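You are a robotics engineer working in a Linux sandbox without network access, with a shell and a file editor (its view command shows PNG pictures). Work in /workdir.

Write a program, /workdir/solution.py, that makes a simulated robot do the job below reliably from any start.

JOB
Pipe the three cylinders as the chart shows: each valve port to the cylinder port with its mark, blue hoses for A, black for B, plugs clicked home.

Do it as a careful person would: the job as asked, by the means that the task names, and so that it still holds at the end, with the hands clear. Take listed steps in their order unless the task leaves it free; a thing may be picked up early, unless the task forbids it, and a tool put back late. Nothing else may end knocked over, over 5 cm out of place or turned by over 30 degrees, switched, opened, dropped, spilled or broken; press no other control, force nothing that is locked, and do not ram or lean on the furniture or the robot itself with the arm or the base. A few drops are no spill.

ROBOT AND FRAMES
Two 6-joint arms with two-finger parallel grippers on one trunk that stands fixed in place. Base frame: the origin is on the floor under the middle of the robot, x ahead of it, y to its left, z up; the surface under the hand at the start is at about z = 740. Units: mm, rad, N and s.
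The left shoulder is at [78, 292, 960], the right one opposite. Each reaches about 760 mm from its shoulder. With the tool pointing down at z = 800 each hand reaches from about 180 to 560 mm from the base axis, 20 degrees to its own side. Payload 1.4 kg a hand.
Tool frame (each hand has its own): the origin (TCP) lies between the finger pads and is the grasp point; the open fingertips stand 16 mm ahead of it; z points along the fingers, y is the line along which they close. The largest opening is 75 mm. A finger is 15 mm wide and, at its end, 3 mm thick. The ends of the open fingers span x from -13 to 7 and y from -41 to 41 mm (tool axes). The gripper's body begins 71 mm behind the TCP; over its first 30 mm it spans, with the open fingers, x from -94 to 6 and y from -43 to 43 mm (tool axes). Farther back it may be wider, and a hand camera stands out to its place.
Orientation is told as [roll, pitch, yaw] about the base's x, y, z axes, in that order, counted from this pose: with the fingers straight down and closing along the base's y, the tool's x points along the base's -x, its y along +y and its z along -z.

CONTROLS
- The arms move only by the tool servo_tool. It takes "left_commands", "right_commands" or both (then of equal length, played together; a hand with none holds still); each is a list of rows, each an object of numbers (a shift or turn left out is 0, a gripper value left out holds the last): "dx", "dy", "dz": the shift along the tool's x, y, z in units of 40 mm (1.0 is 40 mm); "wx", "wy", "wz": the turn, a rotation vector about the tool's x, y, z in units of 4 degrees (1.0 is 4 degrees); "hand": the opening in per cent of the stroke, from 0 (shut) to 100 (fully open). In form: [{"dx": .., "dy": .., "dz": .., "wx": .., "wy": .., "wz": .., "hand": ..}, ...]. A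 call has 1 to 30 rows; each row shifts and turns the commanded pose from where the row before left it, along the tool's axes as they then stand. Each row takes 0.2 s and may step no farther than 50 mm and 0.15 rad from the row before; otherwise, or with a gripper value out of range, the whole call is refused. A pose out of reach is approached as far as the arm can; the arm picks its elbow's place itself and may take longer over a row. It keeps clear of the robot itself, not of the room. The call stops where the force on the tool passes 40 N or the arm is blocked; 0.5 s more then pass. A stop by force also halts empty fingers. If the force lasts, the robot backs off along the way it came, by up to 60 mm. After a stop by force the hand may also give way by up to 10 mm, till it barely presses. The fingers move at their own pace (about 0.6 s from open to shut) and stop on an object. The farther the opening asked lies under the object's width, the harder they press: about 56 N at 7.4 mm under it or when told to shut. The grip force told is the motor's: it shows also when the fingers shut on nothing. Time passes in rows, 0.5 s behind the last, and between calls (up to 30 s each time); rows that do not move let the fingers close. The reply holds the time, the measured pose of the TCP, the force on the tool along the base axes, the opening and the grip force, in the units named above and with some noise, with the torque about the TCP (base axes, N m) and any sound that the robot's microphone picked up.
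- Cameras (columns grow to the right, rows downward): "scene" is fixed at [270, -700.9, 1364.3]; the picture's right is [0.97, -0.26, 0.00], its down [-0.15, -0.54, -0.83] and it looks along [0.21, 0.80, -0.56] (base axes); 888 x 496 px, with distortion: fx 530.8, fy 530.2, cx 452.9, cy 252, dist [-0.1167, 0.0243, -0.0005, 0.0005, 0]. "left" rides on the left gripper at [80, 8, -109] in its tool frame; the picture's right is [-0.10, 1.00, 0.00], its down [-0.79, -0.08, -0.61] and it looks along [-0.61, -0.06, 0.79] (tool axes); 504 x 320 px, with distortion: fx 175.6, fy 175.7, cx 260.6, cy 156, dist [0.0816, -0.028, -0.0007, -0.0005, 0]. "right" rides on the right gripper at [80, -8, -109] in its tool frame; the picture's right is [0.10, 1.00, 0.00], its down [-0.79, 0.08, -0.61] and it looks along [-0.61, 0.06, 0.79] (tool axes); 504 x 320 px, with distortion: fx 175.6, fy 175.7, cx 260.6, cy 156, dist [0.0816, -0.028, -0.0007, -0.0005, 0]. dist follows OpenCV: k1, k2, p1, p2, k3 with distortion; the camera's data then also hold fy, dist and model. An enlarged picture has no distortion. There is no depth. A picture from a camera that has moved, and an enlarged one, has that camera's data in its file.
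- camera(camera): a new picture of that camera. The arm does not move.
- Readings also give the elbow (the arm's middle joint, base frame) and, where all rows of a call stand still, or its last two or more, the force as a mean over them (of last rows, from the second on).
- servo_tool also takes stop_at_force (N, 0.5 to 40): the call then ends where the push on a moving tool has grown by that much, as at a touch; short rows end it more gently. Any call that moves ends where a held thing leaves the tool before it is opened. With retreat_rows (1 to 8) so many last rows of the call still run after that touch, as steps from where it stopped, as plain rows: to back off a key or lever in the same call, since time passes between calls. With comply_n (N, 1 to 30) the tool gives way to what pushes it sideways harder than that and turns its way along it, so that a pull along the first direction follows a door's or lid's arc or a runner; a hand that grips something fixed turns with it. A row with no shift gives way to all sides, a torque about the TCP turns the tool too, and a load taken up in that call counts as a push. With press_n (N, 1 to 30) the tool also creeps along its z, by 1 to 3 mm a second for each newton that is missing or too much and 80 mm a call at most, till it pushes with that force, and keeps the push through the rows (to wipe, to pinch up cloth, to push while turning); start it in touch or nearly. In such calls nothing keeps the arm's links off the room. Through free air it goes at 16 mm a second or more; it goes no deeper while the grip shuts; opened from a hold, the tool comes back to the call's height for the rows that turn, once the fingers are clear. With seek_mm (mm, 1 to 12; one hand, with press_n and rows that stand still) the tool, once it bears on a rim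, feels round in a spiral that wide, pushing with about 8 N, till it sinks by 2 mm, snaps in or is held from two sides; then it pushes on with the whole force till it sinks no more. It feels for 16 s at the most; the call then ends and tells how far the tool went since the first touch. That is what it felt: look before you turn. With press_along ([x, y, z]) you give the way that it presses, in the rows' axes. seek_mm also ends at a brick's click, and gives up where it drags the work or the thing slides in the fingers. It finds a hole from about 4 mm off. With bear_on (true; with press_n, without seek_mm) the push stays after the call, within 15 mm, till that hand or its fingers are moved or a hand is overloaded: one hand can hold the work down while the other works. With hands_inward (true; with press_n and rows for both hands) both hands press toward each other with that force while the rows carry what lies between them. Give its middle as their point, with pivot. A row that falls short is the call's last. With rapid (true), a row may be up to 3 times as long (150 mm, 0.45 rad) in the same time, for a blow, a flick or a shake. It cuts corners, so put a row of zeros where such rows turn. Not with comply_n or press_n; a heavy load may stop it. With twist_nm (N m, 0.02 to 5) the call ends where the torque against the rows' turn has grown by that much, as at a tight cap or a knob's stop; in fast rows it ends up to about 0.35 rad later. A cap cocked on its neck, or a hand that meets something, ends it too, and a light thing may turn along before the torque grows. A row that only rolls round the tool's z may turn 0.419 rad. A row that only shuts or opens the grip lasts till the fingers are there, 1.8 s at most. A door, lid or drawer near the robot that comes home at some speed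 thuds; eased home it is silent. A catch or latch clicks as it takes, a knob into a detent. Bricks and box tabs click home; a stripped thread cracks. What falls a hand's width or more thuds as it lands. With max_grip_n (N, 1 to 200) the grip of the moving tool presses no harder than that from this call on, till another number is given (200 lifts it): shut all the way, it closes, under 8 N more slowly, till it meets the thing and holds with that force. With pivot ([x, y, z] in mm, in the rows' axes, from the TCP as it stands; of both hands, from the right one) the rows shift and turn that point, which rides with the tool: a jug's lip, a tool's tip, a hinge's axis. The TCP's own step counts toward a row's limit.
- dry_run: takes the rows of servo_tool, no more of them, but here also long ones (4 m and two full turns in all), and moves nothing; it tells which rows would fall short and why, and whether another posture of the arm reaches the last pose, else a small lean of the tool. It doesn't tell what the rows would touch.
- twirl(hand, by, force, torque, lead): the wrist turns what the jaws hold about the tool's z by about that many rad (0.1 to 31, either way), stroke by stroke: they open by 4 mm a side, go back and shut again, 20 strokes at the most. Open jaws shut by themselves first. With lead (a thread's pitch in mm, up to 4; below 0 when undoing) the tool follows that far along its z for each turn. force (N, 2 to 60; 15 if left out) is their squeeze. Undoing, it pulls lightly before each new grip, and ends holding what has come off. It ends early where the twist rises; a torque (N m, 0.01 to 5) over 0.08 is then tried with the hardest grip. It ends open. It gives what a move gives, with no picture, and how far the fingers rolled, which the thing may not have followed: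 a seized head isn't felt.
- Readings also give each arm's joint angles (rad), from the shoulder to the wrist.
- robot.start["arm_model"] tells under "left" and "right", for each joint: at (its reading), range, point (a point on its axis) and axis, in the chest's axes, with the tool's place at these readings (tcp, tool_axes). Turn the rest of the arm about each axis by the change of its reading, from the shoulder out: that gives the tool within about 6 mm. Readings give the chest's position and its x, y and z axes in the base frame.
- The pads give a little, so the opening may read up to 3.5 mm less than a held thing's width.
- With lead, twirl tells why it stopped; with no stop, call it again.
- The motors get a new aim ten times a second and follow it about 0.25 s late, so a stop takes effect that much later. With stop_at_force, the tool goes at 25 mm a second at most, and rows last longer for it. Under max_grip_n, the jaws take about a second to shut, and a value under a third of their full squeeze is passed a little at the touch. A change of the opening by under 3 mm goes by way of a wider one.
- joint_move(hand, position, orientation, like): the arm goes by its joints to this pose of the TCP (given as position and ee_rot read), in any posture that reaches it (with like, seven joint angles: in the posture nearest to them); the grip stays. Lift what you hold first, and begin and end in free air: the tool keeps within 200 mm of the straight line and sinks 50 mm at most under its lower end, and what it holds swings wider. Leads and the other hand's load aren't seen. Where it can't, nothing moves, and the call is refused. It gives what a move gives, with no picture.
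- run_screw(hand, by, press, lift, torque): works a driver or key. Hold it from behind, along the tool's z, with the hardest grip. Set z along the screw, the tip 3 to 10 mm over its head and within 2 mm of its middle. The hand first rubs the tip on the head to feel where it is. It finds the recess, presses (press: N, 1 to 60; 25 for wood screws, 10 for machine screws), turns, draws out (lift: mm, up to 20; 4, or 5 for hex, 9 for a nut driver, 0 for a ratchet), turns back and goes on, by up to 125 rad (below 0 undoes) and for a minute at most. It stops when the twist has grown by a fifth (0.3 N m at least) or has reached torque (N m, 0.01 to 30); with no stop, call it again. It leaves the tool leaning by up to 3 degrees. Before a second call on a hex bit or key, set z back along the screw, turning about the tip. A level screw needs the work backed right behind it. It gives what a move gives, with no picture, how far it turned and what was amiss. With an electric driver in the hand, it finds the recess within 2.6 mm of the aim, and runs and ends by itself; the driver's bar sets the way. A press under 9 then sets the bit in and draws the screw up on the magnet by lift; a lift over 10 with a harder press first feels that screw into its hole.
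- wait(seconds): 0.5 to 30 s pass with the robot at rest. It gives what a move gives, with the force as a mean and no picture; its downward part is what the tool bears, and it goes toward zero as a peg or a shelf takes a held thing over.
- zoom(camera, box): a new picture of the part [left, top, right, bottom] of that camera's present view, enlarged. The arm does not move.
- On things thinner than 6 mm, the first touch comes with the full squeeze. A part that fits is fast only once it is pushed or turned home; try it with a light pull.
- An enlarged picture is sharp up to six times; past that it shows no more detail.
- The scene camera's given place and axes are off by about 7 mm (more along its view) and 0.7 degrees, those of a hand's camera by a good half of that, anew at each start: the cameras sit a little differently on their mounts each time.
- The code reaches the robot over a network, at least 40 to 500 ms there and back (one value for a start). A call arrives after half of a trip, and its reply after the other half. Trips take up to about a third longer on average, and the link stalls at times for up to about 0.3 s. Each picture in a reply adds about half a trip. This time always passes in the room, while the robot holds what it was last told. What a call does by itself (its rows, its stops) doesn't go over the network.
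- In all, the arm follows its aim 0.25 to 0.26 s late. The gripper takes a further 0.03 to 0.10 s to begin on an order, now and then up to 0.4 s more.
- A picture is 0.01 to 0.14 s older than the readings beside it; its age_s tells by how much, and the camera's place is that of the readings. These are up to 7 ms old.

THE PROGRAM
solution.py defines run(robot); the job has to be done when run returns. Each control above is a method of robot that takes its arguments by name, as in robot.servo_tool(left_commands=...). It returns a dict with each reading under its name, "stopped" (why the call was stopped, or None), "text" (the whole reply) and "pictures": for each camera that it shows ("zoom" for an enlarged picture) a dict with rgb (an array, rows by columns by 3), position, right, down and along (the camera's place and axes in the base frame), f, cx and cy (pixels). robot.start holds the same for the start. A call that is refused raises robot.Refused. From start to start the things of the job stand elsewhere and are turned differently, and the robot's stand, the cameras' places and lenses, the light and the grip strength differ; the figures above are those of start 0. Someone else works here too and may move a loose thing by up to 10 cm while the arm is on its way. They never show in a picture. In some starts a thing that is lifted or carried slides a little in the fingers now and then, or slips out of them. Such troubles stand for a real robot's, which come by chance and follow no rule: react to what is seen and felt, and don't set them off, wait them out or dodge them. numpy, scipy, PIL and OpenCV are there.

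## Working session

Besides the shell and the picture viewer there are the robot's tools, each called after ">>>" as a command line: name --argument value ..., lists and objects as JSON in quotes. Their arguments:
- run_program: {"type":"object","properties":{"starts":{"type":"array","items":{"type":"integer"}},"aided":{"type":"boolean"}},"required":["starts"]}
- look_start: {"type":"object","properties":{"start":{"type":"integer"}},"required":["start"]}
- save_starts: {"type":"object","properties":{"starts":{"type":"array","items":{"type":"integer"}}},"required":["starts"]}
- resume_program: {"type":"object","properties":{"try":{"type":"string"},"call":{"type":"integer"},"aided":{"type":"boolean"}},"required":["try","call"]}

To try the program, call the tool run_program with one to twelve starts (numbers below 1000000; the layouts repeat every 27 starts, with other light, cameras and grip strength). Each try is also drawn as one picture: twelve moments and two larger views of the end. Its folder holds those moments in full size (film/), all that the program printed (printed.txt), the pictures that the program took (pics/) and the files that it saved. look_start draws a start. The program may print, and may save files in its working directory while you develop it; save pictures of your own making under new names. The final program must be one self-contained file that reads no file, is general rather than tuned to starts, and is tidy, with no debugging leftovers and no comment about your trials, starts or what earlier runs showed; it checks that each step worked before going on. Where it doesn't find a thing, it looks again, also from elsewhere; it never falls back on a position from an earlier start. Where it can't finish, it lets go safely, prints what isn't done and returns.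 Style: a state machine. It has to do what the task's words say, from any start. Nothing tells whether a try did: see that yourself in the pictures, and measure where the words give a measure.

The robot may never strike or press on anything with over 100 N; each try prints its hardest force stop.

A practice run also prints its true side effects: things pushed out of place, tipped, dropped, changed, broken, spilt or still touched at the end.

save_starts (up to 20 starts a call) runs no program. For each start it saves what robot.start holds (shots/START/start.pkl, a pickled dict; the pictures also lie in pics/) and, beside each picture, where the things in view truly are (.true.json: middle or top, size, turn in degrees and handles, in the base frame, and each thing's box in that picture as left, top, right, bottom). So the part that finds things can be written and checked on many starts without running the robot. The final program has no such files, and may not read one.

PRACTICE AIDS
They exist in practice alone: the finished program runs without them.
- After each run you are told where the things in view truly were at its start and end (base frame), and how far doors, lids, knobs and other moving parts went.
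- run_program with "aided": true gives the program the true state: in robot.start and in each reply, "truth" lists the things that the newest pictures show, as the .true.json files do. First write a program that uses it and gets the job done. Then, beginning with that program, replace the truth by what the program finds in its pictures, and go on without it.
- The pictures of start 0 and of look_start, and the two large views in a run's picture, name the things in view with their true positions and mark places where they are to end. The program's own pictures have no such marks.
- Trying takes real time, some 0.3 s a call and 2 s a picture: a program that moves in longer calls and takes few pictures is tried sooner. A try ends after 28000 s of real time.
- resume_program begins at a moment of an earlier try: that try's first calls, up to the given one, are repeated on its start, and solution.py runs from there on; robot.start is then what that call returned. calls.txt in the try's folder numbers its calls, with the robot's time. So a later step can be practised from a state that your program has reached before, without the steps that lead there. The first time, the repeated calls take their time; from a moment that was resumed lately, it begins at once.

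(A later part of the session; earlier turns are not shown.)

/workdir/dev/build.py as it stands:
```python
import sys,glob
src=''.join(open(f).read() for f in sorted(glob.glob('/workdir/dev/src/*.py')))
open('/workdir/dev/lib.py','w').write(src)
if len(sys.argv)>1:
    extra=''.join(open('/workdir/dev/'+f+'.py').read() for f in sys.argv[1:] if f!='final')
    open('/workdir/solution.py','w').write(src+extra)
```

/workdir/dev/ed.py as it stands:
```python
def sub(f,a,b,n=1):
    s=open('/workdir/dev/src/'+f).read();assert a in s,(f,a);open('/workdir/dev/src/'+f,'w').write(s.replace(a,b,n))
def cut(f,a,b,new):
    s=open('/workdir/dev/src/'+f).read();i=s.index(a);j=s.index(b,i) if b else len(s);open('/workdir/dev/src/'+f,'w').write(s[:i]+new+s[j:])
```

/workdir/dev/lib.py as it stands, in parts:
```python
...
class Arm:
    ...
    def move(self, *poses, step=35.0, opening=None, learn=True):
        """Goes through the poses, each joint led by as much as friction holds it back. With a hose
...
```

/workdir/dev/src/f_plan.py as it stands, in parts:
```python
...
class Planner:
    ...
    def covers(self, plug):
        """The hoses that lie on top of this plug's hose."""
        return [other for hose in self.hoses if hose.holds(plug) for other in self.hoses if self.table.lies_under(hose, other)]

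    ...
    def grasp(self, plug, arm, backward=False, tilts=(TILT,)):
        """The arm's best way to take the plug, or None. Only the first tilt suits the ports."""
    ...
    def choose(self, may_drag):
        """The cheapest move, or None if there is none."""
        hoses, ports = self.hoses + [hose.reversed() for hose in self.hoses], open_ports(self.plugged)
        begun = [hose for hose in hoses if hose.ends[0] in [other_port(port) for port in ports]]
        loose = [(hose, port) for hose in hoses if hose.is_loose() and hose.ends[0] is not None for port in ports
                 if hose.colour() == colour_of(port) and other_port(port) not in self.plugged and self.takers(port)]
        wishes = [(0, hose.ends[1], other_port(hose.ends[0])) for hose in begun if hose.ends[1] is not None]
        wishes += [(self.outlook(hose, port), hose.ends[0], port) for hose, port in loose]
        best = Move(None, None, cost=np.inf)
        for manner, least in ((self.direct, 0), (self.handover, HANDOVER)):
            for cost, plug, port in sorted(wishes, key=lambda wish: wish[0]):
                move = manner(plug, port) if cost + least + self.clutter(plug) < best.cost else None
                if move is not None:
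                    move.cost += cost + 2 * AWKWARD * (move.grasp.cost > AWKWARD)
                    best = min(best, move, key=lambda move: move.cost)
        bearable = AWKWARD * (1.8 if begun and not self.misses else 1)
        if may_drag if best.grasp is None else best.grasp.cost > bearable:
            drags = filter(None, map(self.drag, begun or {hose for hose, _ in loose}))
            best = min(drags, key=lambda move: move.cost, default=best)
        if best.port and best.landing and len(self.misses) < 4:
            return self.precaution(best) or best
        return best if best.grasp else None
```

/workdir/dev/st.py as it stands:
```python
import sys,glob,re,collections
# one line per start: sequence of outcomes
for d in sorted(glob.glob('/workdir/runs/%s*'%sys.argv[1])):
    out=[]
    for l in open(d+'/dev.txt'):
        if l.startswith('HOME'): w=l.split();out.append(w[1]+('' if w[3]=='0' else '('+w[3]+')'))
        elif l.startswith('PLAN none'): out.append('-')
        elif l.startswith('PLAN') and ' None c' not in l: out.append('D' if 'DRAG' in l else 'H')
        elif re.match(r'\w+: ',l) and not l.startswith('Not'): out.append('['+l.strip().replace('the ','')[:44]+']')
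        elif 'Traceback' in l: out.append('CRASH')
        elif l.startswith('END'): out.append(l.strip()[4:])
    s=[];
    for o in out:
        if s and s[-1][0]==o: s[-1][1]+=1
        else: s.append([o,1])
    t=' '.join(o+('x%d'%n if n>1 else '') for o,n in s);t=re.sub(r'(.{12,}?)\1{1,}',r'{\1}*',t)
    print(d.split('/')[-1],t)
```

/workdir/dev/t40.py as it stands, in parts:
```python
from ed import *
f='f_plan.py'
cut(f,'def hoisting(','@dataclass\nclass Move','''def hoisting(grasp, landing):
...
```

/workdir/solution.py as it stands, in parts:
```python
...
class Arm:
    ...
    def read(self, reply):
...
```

```bash
cd /workdir/dev; python3 pw.py 039_start64:522v 039_start59:258v 039_start58:287v 034_start31:287v | cut -c1-170
```

```text
039_start64:522
   blu(-201,107,115) v2A out 14 land 2 | D - | H r sw0 t30 gc34 blu(-110,30,35) c46
   bla(-215,-242,-91) v2B out 73 land 7 | D r sw0 t30 gc0 bla(-150,-384,-90) c0 | H r sw0 t30 gc0 bla(-185,-330,-70) c10
   blu(-113,-337,-81) v2A out 14 land 3 | D - | H r sw0 t30 gc44 blu(-110,0,0) c59
   bla(-231,207,112) v2B out 73 land 7 | D r sw0 t30 gc3 bla(-150,-384,-90) c10 | H r sw0 t30 gc3 bla(-110,30,0) c17
  -> bla(-215,-242,-91) v2B r sw0 t30 gc0 bla(-150,-384,-90) c73 0s
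039_start59:258
   blu(-168,337,79) v1A out 61 land 1 | D l sw0 t30 gc0 blu(-125,425,90) c0 | H l sw0 t30 gc0 blu(-110,210,70) c10
   blu(-168,337,79) c1A out 85 land 5 | D l sw0 t30 gc0 blu(-105,-165,-90) c8 | H l sw0 t30 gc0 blu(-110,210,0) c14
   blu(-230,-361,-95) v1A out 54 land 1 | D - | H r sw0 t30 gc0 blu(-110,0,0) c14
   blu(-230,-361,-95) c1A out 78 land 6 | D - | H r sw168 t30 gc1 blu(-110,0,-100) c11
   blu(-153,-107,-69) v1A out 61 land 1 | D l sw0 t30 gc26 blu(-125,425,90) c33 | H r sw0 t30 gc24 blu(-110,0,0) c38
   blu(-153,-107,-69) c1A out 84 land 4 | D l sw0 t30 gc26 blu(-105,-165,-90) c26 | H l sw0 t30 gc26 blu(-110,0,-70) c36
   blu(-195,96,85) v1A out 54 land 1 | D l sw-24 t30 gc25 blu(-125,425,90) c25 | H r sw0 t30 gc24 blu(-135,60,35) c36
   blu(-195,96,85) c1A out 78 land 6 | D l sw-24 t30 gc25 blu(-105,-165,-90) c33 | H r sw0 t30 gc24 blu(-135,60,0) c38
  -> blu(-168,337,79) v1A l sw0 t30 gc0 blu(-125,425,90) c61 0s
039_start58:287
   blu(-182,58,78) v2A out 56 land 3 | D r sw0 t30 gc0 blu(-125,349,90) c0 | H r sw0 t30 gc0 blu(-185,-30,70) c10
   bla(-94,262,67) v2B out 47 land 4 | D r sw0 t30 gc2 bla(-130,-384,-90) c9 | H r sw0 t30 gc2 bla(-160,270,35) c20
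   blu(-132,-245,-102) v2A out 56 land 3 | D r sw0 t30 gc38 blu(-125,349,90) c46 | H r sw0 t30 gc38 blu(-160,-30,0) c52
   bla(-108,-180,-106) v2B out 47 land 4 | D r sw12 t30 gc31 bla(-130,-384,-90) c31 | H r sw12 t30 gc31 bla(-135,-360,-100) c41
  -> bla(-94,262,67) v2B r sw0 t30 gc2 bla(-130,-384,-90) c56 0s
034_start31:287
   blu(-155,339,80) v2A out 72 land 6 | D l sw-12 t30 gc1 blu(-130,384,90) c1 | H l sw-12 t30 gc1 blu(-110,360,70) c11
   bla(-85,291,27) v2B out 47 land 3 | D r sw0 t30 gc2 bla(-130,-384,-90) c8 | H l sw0 t30 gc0 bla(-110,180,0) c14
   blu(-111,-114,-81) v2A out 74 land 8 | D r sw0 t30 gc52 blu(-130,384,90) c60 | H r sw0 t30 gc52 blu(-185,-30,-70) c70
   bla(-99,-78,-81) v2B out 47 land 3 | D r sw0 t30 gc52 bla(-130,-384,-90) c52 | H r sw0 t30 gc52 bla(-110,-180,-70) c62
  -> bla(-85,291,27) v2B r sw0 t30 gc2 bla(-130,-384,-90) c55 0s
```

View /workdir/v/a.png

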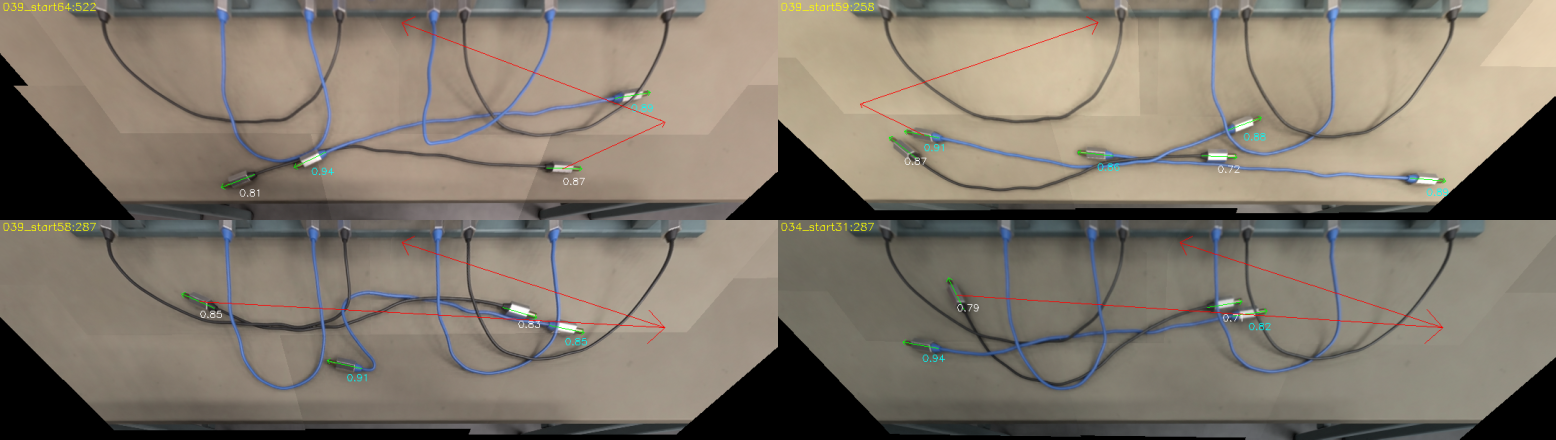

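```bash
cd /workdir/dev; cat > /tmp/e.py <<'E'
from ed import *
sub('f_plan.py','''        if may_drag if best.grasp is None else best.grasp.cost > bearable:
            drags = filter(None, map(self.drag, begun or {hose for hose, _ in loose}))
            best = min(drags, key=lambda move: move.cost, default=best)
''','''        uncovered, dragged = {hose for hose, _ in loose if not self.covers(hose.ends[0])}, ()
        if may_drag if best.grasp is None else best.grasp.cost > bearable:
            dragged = begun or uncovered or {hose for hose, _ in loose}
        elif best.grasp and not begun and self.covers(best.grasp.plug) and len(self.misses) < 2:
            dragged = uncovered
        best = min(filter(None, map(self.drag, dragged)), key=lambda move: move.cost, default=best)
''')
E
PYTHONPATH=. python3 /tmp/e.py; python3 build.py; python3 pw.py 039_start64:522 039_start59:258 039_start62:413 039_start51:373 | cut -c1-170; sed -n '/    def choose/,$p' src/f_plan.py
```

```text
039_start64:522
  -> blu(-126,-272,-82) None r sw0 t30 gc0 blu(-160,-311,-85) c2 7s
039_start59:258
  -> blu(-168,337,79) v1A l sw0 t30 gc0 blu(-125,425,90) c61 2s
039_start62:413
  -> bla(-221,-238,-83) v2B r sw0 t30 gc7 bla(-105,-384,-90) c25 3s
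039_start51:373
  -> blu(-188,-284,-89) v1A r sw0 t30 gc0 blu(-110,-30,0) c74 3s
    def choose(self, may_drag):
        """The cheapest move, or None if there is none."""
        hoses, ports = self.hoses + [hose.reversed() for hose in self.hoses], open_ports(self.plugged)
        begun = [hose for hose in hoses if hose.ends[0] in [other_port(port) for port in ports]]
        loose = [(hose, port) for hose in hoses if hose.is_loose() and hose.ends[0] is not None for port in ports
                 if hose.colour() == colour_of(port) and other_port(port) not in self.plugged and self.takers(port)]
        wishes = [(0, hose.ends[1], other_port(hose.ends[0])) for hose in begun if hose.ends[1] is not None]
        wishes += [(self.outlook(hose, port), hose.ends[0], port) for hose, port in loose]
        best = Move(None, None, cost=np.inf)
        for manner, least in ((self.direct, 0), (self.handover, HANDOVER)):
            for cost, plug, port in sorted(wishes, key=lambda wish: wish[0]):
                move = manner(plug, port) if cost + least + self.clutter(plug) < best.cost else None
                if move is not None:
                    move.cost += cost + 2 * AWKWARD * (move.grasp.cost > AWKWARD)
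                    best = min(best, move, key=lambda move: move.cost)
        bearable = AWKWARD * (1.8 if begun and not self.misses else 1)
        uncovered, dragged = {hose for hose, _ in loose if not self.covers(hose.ends[0])}, ()
        if may_drag if best.grasp is None else best.grasp.cost > bearable:
            dragged = begun or uncovered or {hose for hose, _ in loose}
        elif best.grasp and not begun and self.covers(best.grasp.plug) and len(self.misses) < 2:
            dragged = uncovered
        best = min(filter(None, map(self.drag, dragged)), key=lambda move: move.cost, default=best)
        if best.port and best.landing and len(self.misses) < 4:
            return self.precaution(best) or best
        return best if best.grasp else None
```

View /workdir/v/a.png

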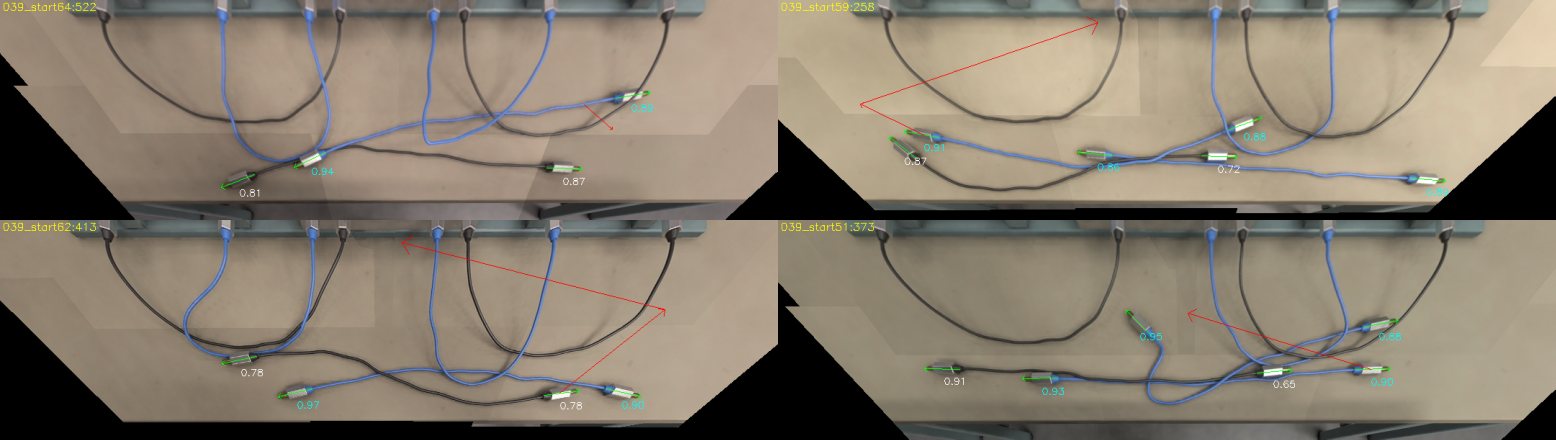

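```bash
cd /workdir/dev; python3 build.py hooks; python3 -c "import ast;ast.parse(open('/workdir/solution.py').read())"; cp /workdir/solution.py sol042.py
```

```text
(no output)
```

>>> run_program --starts '[65,66,67,68,69,70,71,72,73,74]'

```text
start 65: the program ran to its end; ended at 1564 s after 835 calls; force stops 1, the hardest at 40 N; side effects: none; picture: runs/042_start65/film.png
truly, at the start (base frame, mm): blue air hose middle [296.0, -63.0, 743.0]; blue hose plug middle [297.0, 166.0, 748.0], turned 0.0 degrees; blue hose plug middle [295.0, -291.0, 748.0], turned 180.0 degrees; black air hose middle [344.0, 117.0, 744.0]; black hose plug middle [323.0, 345.0, 748.0], turned 5.0 degrees; black hose plug middle [364.0, -110.0, 748.0], turned -178.0 degrees; blue air hose middle [362.0, -4.0, 743.0]; blue hose plug middle [374.0, 224.0, 748.0], turned -2.0 degrees; blue hose plug middle [353.0, -232.0, 748.0], turned 179.0 degrees; black air hose middle [415.0, 51.0, 743.0]; black hose plug middle [422.0, 279.0, 748.0], turned -2.0 degrees; black hose plug middle [407.0, -177.0, 748.0], turned 178.0 degrees; blue air hose middle [425.0, -45.0, 743.0]; blue hose plug middle [444.0, 183.0, 748.0], turned -5.0 degrees; blue hose plug middle [406.0, -273.0, 748.0], turned 175.0 degrees; black air hose middle [476.0, 21.0, 743.0]
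truly, at the end (base frame, mm): blue air hose middle [377.0, 152.0, 766.0]; blue hose plug middle [495.0, 95.0, 790.0], turned -90.0 degrees; blue hose plug middle [495.0, 200.0, 790.0], turned -91.0 degrees; black air hose middle [410.0, -62.0, 794.0]; black hose plug middle [495.0, -19.0, 790.0], turned -90.0 degrees; black hose plug middle [545.0, -72.0, 868.0], turned -90.0 degrees; blue air hose middle [429.0, 43.0, 796.0]; blue hose plug middle [545.0, 72.0, 868.0], turned 90.0 degrees; blue hose plug middle [495.0, 19.0, 790.0], turned -95.0 degrees; black air hose middle [405.0, -191.0, 767.0]; black hose plug middle [495.0, -344.0, 790.0], turned -92.0 degrees; black hose plug middle [496.0, -95.0, 790.0], turned -90.0 degrees; blue air hose middle [384.0, -107.0, 765.0]; blue hose plug middle [496.0, -200.0, 790.0], turned -90.0 degrees; blue hose plug middle [496.0, -57.0, 790.0], turned -90.0 degrees; black air hose middle [404.0, 205.0, 766.0]
12 plugged

start 66: the program ran to its end; ended at 1377 s after 760 calls; force stops 0; side effects: none; picture: runs/042_start66/film.png
truly, at the start (base frame, mm): blue air hose middle [261.0, 47.0, 743.0]; blue hose plug middle [255.0, 276.0, 748.0], turned 1.0 degrees; blue hose plug middle [267.0, -181.0, 748.0], turned -179.0 degrees; black air hose middle [299.0, 48.0, 743.0]; black hose plug middle [292.0, 276.0, 748.0], turned 2.0 degrees; black hose plug middle [307.0, -181.0, 748.0], turned -178.0 degrees; blue air hose middle [340.0, -42.0, 743.0]; blue hose plug middle [330.0, 186.0, 748.0], turned 2.0 degrees; blue hose plug middle [350.0, -270.0, 748.0], turned -178.0 degrees; black air hose middle [365.0, 59.0, 743.0]; black hose plug middle [371.0, 287.0, 748.0], turned -2.0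 degrees; black hose plug middle [359.0, -169.0, 748.0], turned 178.0 degrees; blue air hose middle [398.0, -29.0, 743.0]; blue hose plug middle [402.0, 200.0, 748.0], turned -1.0 degrees; blue hose plug middle [394.0, -257.0, 748.0], turned 179.0 degrees; black air hose middle [418.0, 60.0, 743.0]
truly, at the end (base frame, mm): blue air hose middle [332.0, -118.0, 763.0]; blue hose plug middle [445.0, -200.0, 790.0], turned -90.0 degrees; blue hose plug middle [445.0, -57.0, 790.0], turned -90.0 degrees; black air hose middle [362.0, -189.0, 762.0]; black hose plug middle [445.0, -344.0, 790.0], turned -91.0 degrees; black hose plug middle [445.0, -95.0, 790.0], turned -90.0 degrees; blue air hose middle [338.0, 125.0, 777.0]; blue hose plug middle [445.0, 95.0, 790.0], turned -90.0 degrees; blue hose plug middle [445.0, 200.0, 790.0], turned -90.0 degrees; black air hose middle [353.0, 202.0, 762.0]; black hose plug middle [445.0, 57.0, 790.0], turned -90.0 degrees; black hose plug middle [445.0, 345.0, 790.0], turned -90.0 degrees; blue air hose middle [363.0, 58.0, 796.0]; blue hose plug middle [445.0, 19.0, 790.0], turned 90.0 degrees; blue hose plug middle [495.0, 72.0, 868.0], turned 89.0 degrees; black air hose middle [388.0, -87.0, 790.0]
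12 plugged

start 67: the program ran to its end; ended at 2772 s after 1391 calls; force stops 1, the hardest at 40 N; side effects: none; picture: runs/042_start67/film.png
truly, at the start (base frame, mm): blue air hose middle [307.0, -191.0, 743.0]; blue hose plug middle [300.0, 38.0, 748.0], turned 2.0 degrees; blue hose plug middle [315.0, -419.0, 748.0], turned -178.0 degrees; black air hose middle [486.0, 23.0, 743.0]; black hose plug middle [479.0, 252.0, 748.0], turned 2.0 degrees; black hose plug middle [493.0, -205.0, 748.0], turned -178.0 degrees; blue air hose middle [386.0, -204.0, 743.0]; blue hose plug middle [381.0, 25.0, 748.0], turned 1.0 degrees; blue hose plug middle [391.0, -432.0, 748.0], turned -179.0 degrees; black air hose middle [401.0, -24.0, 743.0]; black hose plug middle [394.0, 204.0, 748.0], turned 3.0 degrees; black hose plug middle [409.0, -252.0, 748.0], turned -175.0 degrees; blue air hose middle [395.0, -132.0, 743.0]; blue hose plug middle [390.0, 96.0, 748.0], turned 4.0 degrees; blue hose plug middle [399.0, -361.0, 748.0], turned -178.0 degrees; black air hose middle [455.0, -75.0, 743.0]
truly, at the end (base frame, mm): blue air hose middle [380.0, -222.0, 764.0]; blue hose plug middle [495.0, -300.0, 790.0], turned -89.0 degrees; blue hose plug middle [495.0, -157.0, 790.0], turned -90.0 degrees; black air hose middle [404.0, 103.0, 759.0]; black hose plug middle [495.0, -43.0, 789.0], turned -89.0 degrees; black hose plug middle [495.0, 245.0, 790.0], turned -90.0 degrees; blue air hose middle [393.0, 35.0, 765.0]; blue hose plug middle [495.0, -5.0, 790.0], turned -90.0 degrees; blue hose plug middle [495.0, 100.0, 790.0], turned -91.0 degrees; black air hose middle [416.0, -173.0, 801.0]; black hose plug middle [545.0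, -172.0, 868.0], turned 90.0 degrees; black hose plug middle [495.0, -119.0, 790.0], turned -90.0 degrees; blue air hose middle [418.0, -54.0, 788.0]; blue hose plug middle [545.0, -28.0, 868.0], turned -90.0 degrees; blue hose plug middle [495.0, -81.0, 790.0], turned 96.0 degrees; black air hose middle [408.0, -295.0, 763.0]
12 plugged

start 68: the program ran to its end; ended at 2518 s after 1175 calls; force stops 0; side effects: none; picture: runs/042_start68/film.png
truly, at the start (base frame, mm): blue air hose middle [254.0, -39.0, 743.0]; blue hose plug middle [246.0, 190.0, 748.0], turned 2.0 degrees; blue hose plug middle [262.0, -267.0, 748.0], turned -178.0 degrees; black air hose middle [305.0, 25.0, 743.0]; black hose plug middle [302.0, 254.0, 748.0], turned 1.0 degrees; black hose plug middle [308.0, -203.0, 748.0], turned -179.0 degrees; blue air hose middle [329.0, -91.0, 743.0]; blue hose plug middle [344.0, 137.0, 748.0], turned -4.0 degrees; blue hose plug middle [314.0, -319.0, 748.0], turned 176.0 degrees; black air hose middle [356.0, 55.0, 743.0]; black hose plug middle [343.0, 284.0, 748.0], turned 3.0 degrees; black hose plug middle [369.0, -173.0, 748.0], turned -177.0 degrees; blue air hose middle [384.0, -36.0, 743.0]; blue hose plug middle [393.0, 192.0, 748.0], turned -2.0 degrees; blue hose plug middle [376.0, -265.0, 748.0], turned 178.0 degrees; black air hose middle [421.0, 43.0, 743.0]
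truly, at the end (base frame, mm): blue air hose middle [343.0, -91.0, 765.0]; blue hose plug middle [446.0, -200.0, 790.0], turned -89.0 degrees; blue hose plug middle [445.0, -57.0, 790.0], turned -90.0 degrees; black air hose middle [384.0, -86.0, 799.0]; black hose plug middle [496.0, -72.0, 868.0], turned -90.0 degrees; black hose plug middle [445.0, -19.0, 790.0], turned 87.0 degrees; blue air hose middle [373.0, 67.0, 794.0]; blue hose plug middle [492.0, 72.0, 868.0], turned -89.0 degrees; blue hose plug middle [445.0, 19.0, 790.0], turned -90.0 degrees; black air hose middle [400.0, 185.0, 793.0]; black hose plug middle [445.0, 345.0, 790.0], turned -89.0 degrees; black hose plug middle [445.0, 57.0, 790.0], turned -91.0 degrees; blue air hose middle [357.0, 113.0, 761.0]; blue hose plug middle [445.0, 95.0, 790.0], turned -90.0 degrees; blue hose plug middle [445.0, 200.0, 790.0], turned -90.0 degrees; black air hose middle [343.0, -219.0, 763.0]
12 plugged

start 69: the program ran to its end; ended at 1384 s after 714 calls; force stops 0; side effects: none; picture: runs/042_start69/film.png
truly, at the start (base frame, mm): blue air hose middle [314.0, -210.0, 743.0]; blue hose plug middle [306.0, 8.0, 748.0], turned -18.0 degrees; blue hose plug middle [334.0, -431.0, 748.0], turned 168.0 degrees; black air hose middle [323.0, -123.0, 744.0]; black hose plug middle [357.0, 103.0, 748.0], turned -8.0 degrees; black hose plug middle [298.0, -349.0, 748.0], turned -178.0 degrees; blue air hose middle [398.0, -274.0, 743.0]; blue hose plug middle [377.0, -47.0, 748.0], turned 5.0 degrees; blue hose plug middle [419.0, -502.0, 748.0], turned -175.0 degrees; black air hose middle [413.0, -70.0, 743.0]; black hose plug middle [414.0, 159.0, 748.0], turned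 0.0 degrees; black hose plug middle [412.0, -298.0, 748.0], turned 180.0 degrees; blue air hose middle [433.0, -185.0, 743.0]; blue hose plug middle [446.0, 43.0, 748.0], turned -3.0 degrees; blue hose plug middle [421.0, -414.0, 748.0], turned 177.0 degrees; black air hose middle [468.0, -70.0, 743.0]
truly, at the end (base frame, mm): blue air hose middle [413.0, -83.0, 795.0]; blue hose plug middle [495.0, -131.0, 790.0], turned -90.0 degrees; blue hose plug middle [545.0, -78.0, 868.0], turned -90.0 degrees; black air hose middle [411.0, -213.0, 797.0]; black hose plug middle [545.0, -222.0, 868.0], turned -91.0 degrees; black hose plug middle [495.0, -169.0, 790.0], turned -90.0 degrees; blue air hose middle [380.0, -280.0, 764.0]; blue hose plug middle [495.0, -207.0, 790.0], turned -90.0 degrees; blue hose plug middle [495.0, -350.0, 790.0], turned -90.0 degrees; black air hose middle [405.0, 53.0, 764.0]; black hose plug middle [495.0, -93.0, 790.0], turned -90.0 degrees; black hose plug middle [495.0, 195.0, 790.0], turned -90.0 degrees; blue air hose middle [378.0, -1.0, 764.0]; blue hose plug middle [495.0, -55.0, 790.0], turned -90.0 degrees; blue hose plug middle [495.0, 50.0, 790.0], turned -90.0 degrees; black air hose middle [393.0, -365.0, 765.0]
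12 plugged

start 70: the program ran to its end; ended at 1618 s after 766 calls; force stops 0; side effects: none; picture: runs/042_start70/film.png
truly, at the start (base frame, mm): blue air hose middle [364.0, -255.0, 744.0]; blue hose plug middle [298.0, -37.0, 748.0], turned 18.0 degrees; blue hose plug middle [417.0, -477.0, 748.0], turned -162.0 degrees; black air hose middle [330.0, -12.0, 743.0]; black hose plug middle [305.0, 213.0, 748.0], turned 13.0 degrees; black hose plug middle [338.0, -237.0, 748.0], turned -166.0 degrees; blue air hose middle [394.0, -166.0, 743.0]; blue hose plug middle [383.0, 62.0, 748.0], turned 3.0 degrees; blue hose plug middle [432.0, -390.0, 748.0], turned -163.0 degrees; black air hose middle [419.0, -64.0, 743.0]; black hose plug middle [420.0, 164.0, 748.0], turned -2.0 degrees; black hose plug middle [441.0, -291.0, 749.0], turned -170.0 degrees; blue air hose middle [445.0, -170.0, 743.0]; blue hose plug middle [439.0, 59.0, 748.0], turned 1.0 degrees; blue hose plug middle [452.0, -398.0, 748.0], turned -177.0 degrees; black air hose middle [485.0, -97.0, 743.0]
truly, at the end (base frame, mm): blue air hose middle [389.0, -191.0, 768.0]; blue hose plug middle [495.0, -300.0, 790.0], turned -92.0 degrees; blue hose plug middle [495.0, -157.0, 790.0], turned -90.0 degrees; black air hose middle [415.0, -151.0, 788.0]; black hose plug middle [545.0, -172.0, 868.0], turned -90.0 degrees; black hose plug middle [495.0, -119.0, 790.0], turned -90.0 degrees; blue air hose middle [415.0, -54.0, 791.0]; blue hose plug middle [545.0, -28.0, 868.0], turned -91.0 degrees; blue hose plug middle [495.0, -81.0, 790.0], turned -90.0 degrees; black air hose middle [404.0, 102.0, 763.0]; black hose plug middle [495.0, -43.0, 790.0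], turned -90.0 degrees; black hose plug middle [495.0, 245.0, 790.0], turned -90.0 degrees; blue air hose middle [431.0, 62.0, 767.0]; blue hose plug middle [495.0, -5.0, 790.0], turned -90.0 degrees; blue hose plug middle [495.0, 100.0, 790.0], turned 89.0 degrees; black air hose middle [415.0, -276.0, 785.0]
12 plugged

start 71: the program ran to its end; ended at 1517 s after 793 calls; force stops 0; side effects: none; picture: runs/042_start71/film.png
truly, at the start (base frame, mm): blue air hose middle [260.0, 60.0, 743.0]; blue hose plug middle [250.0, 289.0, 748.0], turned 3.0 degrees; blue hose plug middle [270.0, -168.0, 748.0], turned -177.0 degrees; black air hose middle [309.0, 53.0, 744.0]; black hose plug middle [294.0, 280.0, 748.0], turned 2.0 degrees; black hose plug middle [353.0, -170.0, 748.0], turned -161.0 degrees; blue air hose middle [318.0, -31.0, 743.0]; blue hose plug middle [332.0, 197.0, 748.0], turned -4.0 degrees; blue hose plug middle [303.0, -258.0, 748.0], turned 179.0 degrees; black air hose middle [398.0, 122.0, 744.0]; black hose plug middle [376.0, 347.0, 748.0], turned 9.0 degrees; black hose plug middle [454.0, -96.0, 748.0], turned -157.0 degrees; blue air hose middle [428.0, -25.0, 743.0]; blue hose plug middle [442.0, 203.0, 748.0], turned -3.0 degrees; blue hose plug middle [412.0, -253.0, 748.0], turned 172.0 degrees; black air hose middle [373.0, 61.0, 744.0]
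truly, at the end (base frame, mm): blue air hose middle [331.0, -129.0, 764.0]; blue hose plug middle [445.0, -200.0, 790.0], turned -89.0 degrees; blue hose plug middle [445.0, -57.0, 790.0], turned -90.0 degrees; black air hose middle [355.0, -194.0, 776.0]; black hose plug middle [445.0, -345.0, 790.0], turned -90.0 degrees; black hose plug middle [445.0, -95.0, 790.0], turned -90.0 degrees; blue air hose middle [332.0, 123.0, 766.0]; blue hose plug middle [445.0, 95.0, 790.0], turned -90.0 degrees; blue hose plug middle [445.0, 200.0, 790.0], turned -89.0 degrees; black air hose middle [352.0, 189.0, 773.0]; black hose plug middle [445.0, 57.0, 790.0], turned -90.0 degrees; black hose plug middle [445.0, 345.0, 790.0], turned -89.0 degrees; blue air hose middle [361.0, 50.0, 794.0]; blue hose plug middle [495.0, 72.0, 868.0], turned -90.0 degrees; blue hose plug middle [445.0, 19.0, 790.0], turned -90.0 degrees; black air hose middle [360.0, -62.0, 799.0]
12 plugged

start 72: the program ran to its end; ended at 1292 s after 737 calls; force stops 0; side effects: none; picture: runs/042_start72/film.png
truly, at the start (base frame, mm): blue air hose middle [330.0, -66.0, 743.0]; blue hose plug middle [326.0, 163.0, 748.0], turned 4.0 degrees; blue hose plug middle [332.0, -294.0, 748.0], turned -179.0 degrees; black air hose middle [325.0, 90.0, 743.0]; black hose plug middle [359.0, 316.0, 748.0], turned -9.0 degrees; black hose plug middle [291.0, -136.0, 748.0], turned 171.0 degrees; blue air hose middle [384.0, -59.0, 743.0]; blue hose plug middle [392.0, 169.0, 748.0], turned -2.0 degrees; blue hose plug middle [376.0, -288.0, 748.0], turned 178.0 degrees; black air hose middle [422.0, 106.0, 743.0]; black hose plug middle [443.0, 334.0, 748.0], turned -5.0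 degrees; black hose plug middle [402.0, -121.0, 748.0], turned 175.0 degrees; blue air hose middle [436.0, -114.0, 743.0]; blue hose plug middle [432.0, 114.0, 748.0], turned 1.0 degrees; blue hose plug middle [440.0, -343.0, 748.0], turned -179.0 degrees; black air hose middle [491.0, 17.0, 743.0]
truly, at the end (base frame, mm): blue air hose middle [412.0, 64.0, 795.0]; blue hose plug middle [495.0, 19.0, 790.0], turned -90.0 degrees; blue hose plug middle [545.0, 72.0, 868.0], turned -89.0 degrees; black air hose middle [413.0, -70.0, 796.0]; black hose plug middle [545.0, -72.0, 868.0], turned -90.0 degrees; black hose plug middle [495.0, -19.0, 790.0], turned -90.0 degrees; blue air hose middle [378.0, 147.0, 764.0]; blue hose plug middle [495.0, 95.0, 790.0], turned -90.0 degrees; blue hose plug middle [495.0, 200.0, 790.0], turned -90.0 degrees; black air hose middle [392.0, -220.0, 765.0]; black hose plug middle [495.0, -345.0, 790.0], turned -90.0 degrees; black hose plug middle [495.0, -95.0, 790.0], turned -90.0 degrees; blue air hose middle [387.0, -150.0, 763.0]; blue hose plug middle [495.0, -200.0, 790.0], turned -90.0 degrees; blue hose plug middle [495.0, -57.0, 790.0], turned -90.0 degrees; black air hose middle [405.0, 195.0, 763.0]
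12 plugged

start 73: the program ran to its end; ended at 1746 s after 891 calls; force stops 1, the hardest at 40 N; side effects: none; picture: runs/042_start73/film.png
truly, at the start (base frame, mm): blue air hose middle [317.0, -212.0, 744.0]; blue hose plug middle [306.0, 15.0, 749.0], turned 9.0 degrees; blue hose plug middle [310.0, -440.0, 748.0], turned 177.0 degrees; black air hose middle [334.0, 18.0, 743.0]; black hose plug middle [380.0, 241.0, 748.0], turned -10.0 degrees; black hose plug middle [297.0, -204.0, 748.0], turned -174.0 degrees; blue air hose middle [327.0, -92.0, 744.0]; blue hose plug middle [310.0, 131.0, 748.0], turned -8.0 degrees; blue hose plug middle [346.0, -314.0, 748.0], turned 167.0 degrees; black air hose middle [417.0, -49.0, 743.0]; black hose plug middle [421.0, 179.0, 748.0], turned -1.0 degrees; black hose plug middle [412.0, -278.0, 748.0], turned 179.0 degrees; blue air hose middle [453.0, -135.0, 743.0]; blue hose plug middle [449.0, 94.0, 748.0], turned 1.0 degrees; blue hose plug middle [457.0, -363.0, 748.0], turned -179.0 degrees; black air hose middle [480.0, -12.0, 743.0]
truly, at the end (base frame, mm): blue air hose middle [481.0, 4.0, 801.0]; blue hose plug middle [545.0, -28.0, 868.0], turned 90.0 degrees; blue hose plug middle [495.0, -81.0, 790.0], turned -91.0 degrees; black air hose middle [415.0, -171.0, 799.0]; black hose plug middle [546.0, -172.0, 868.0], turned 91.0 degrees; black hose plug middle [496.0, -119.0, 790.0], turned -89.0 degrees; blue air hose middle [377.0, 50.0, 765.0]; blue hose plug middle [495.0, -5.0, 790.0], turned -90.0 degrees; blue hose plug middle [495.0, 100.0, 790.0], turned -90.0 degrees; black air hose middle [394.0, -320.0, 764.0]; black hose plug middle [496.0, -445.0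, 790.0], turned -90.0 degrees; black hose plug middle [496.0, -195.0, 790.0], turned -90.0 degrees; blue air hose middle [380.0, -228.0, 764.0]; blue hose plug middle [496.0, -300.0, 790.0], turned -90.0 degrees; blue hose plug middle [496.0, -157.0, 790.0], turned -90.0 degrees; black air hose middle [403.0, 101.0, 763.0]
12 plugged

start 74: the program ran to its end; ended at 1832 s after 905 calls; force stops 2, the hardest at 40 N; side effects: none; picture: runs/042_start74/film.png
truly, at the start (base frame, mm): blue air hose middle [268.0, -49.0, 743.0]; blue hose plug middle [250.0, 179.0, 748.0], turned 5.0 degrees; blue hose plug middle [286.0, -277.0, 748.0], turned -175.0 degrees; black air hose middle [349.0, 186.0, 744.0]; black hose plug middle [394.0, 409.0, 748.0], turned -8.0 degrees; black hose plug middle [279.0, -31.0, 749.0], turned 159.0 degrees; blue air hose middle [286.0, 73.0, 743.0]; blue hose plug middle [261.0, 300.0, 748.0], turned 6.0 degrees; blue hose plug middle [312.0, -154.0, 748.0], turned -172.0 degrees; black air hose middle [359.0, 111.0, 743.0]; black hose plug middle [345.0, 338.0, 748.0], turned 3.0 degrees; black hose plug middle [358.0, -117.0, 748.0], turned -178.0 degrees; blue air hose middle [395.0, -52.0, 743.0]; blue hose plug middle [377.0, 175.0, 748.0], turned 10.0 degrees; blue hose plug middle [397.0, -281.0, 748.0], turned 180.0 degrees; black air hose middle [404.0, 54.0, 743.0]
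truly, at the end (base frame, mm): blue air hose middle [328.0, 198.0, 765.0]; blue hose plug middle [445.0, 145.0, 790.0], turned -90.0 degrees; blue hose plug middle [445.0, 250.0, 790.0], turned -90.0 degrees; black air hose middle [353.0, 248.0, 763.0]; black hose plug middle [445.0, 107.0, 790.0], turned -90.0 degrees; black hose plug middle [445.0, 395.0, 790.0], turned -89.0 degrees; blue air hose middle [361.0, 118.0, 798.0]; blue hose plug middle [445.0, 69.0, 790.0], turned -90.0 degrees; blue hose plug middle [495.0, 122.0, 868.0], turned -90.0 degrees; black air hose middle [351.0, -172.0, 770.0]; black hose plug middle [444.0, -295.0, 790.0], turned -89.0 degrees; black hose plug middle [445.0, -45.0, 790.0], turned -90.0 degrees; blue air hose middle [336.0, -62.0, 766.0]; blue hose plug middle [445.0, -150.0, 790.0], turned -90.0 degrees; blue hose plug middle [445.0, -7.0, 790.0], turned -90.0 degrees; black air hose middle [362.0, -15.0, 796.0]
12 plugged
```

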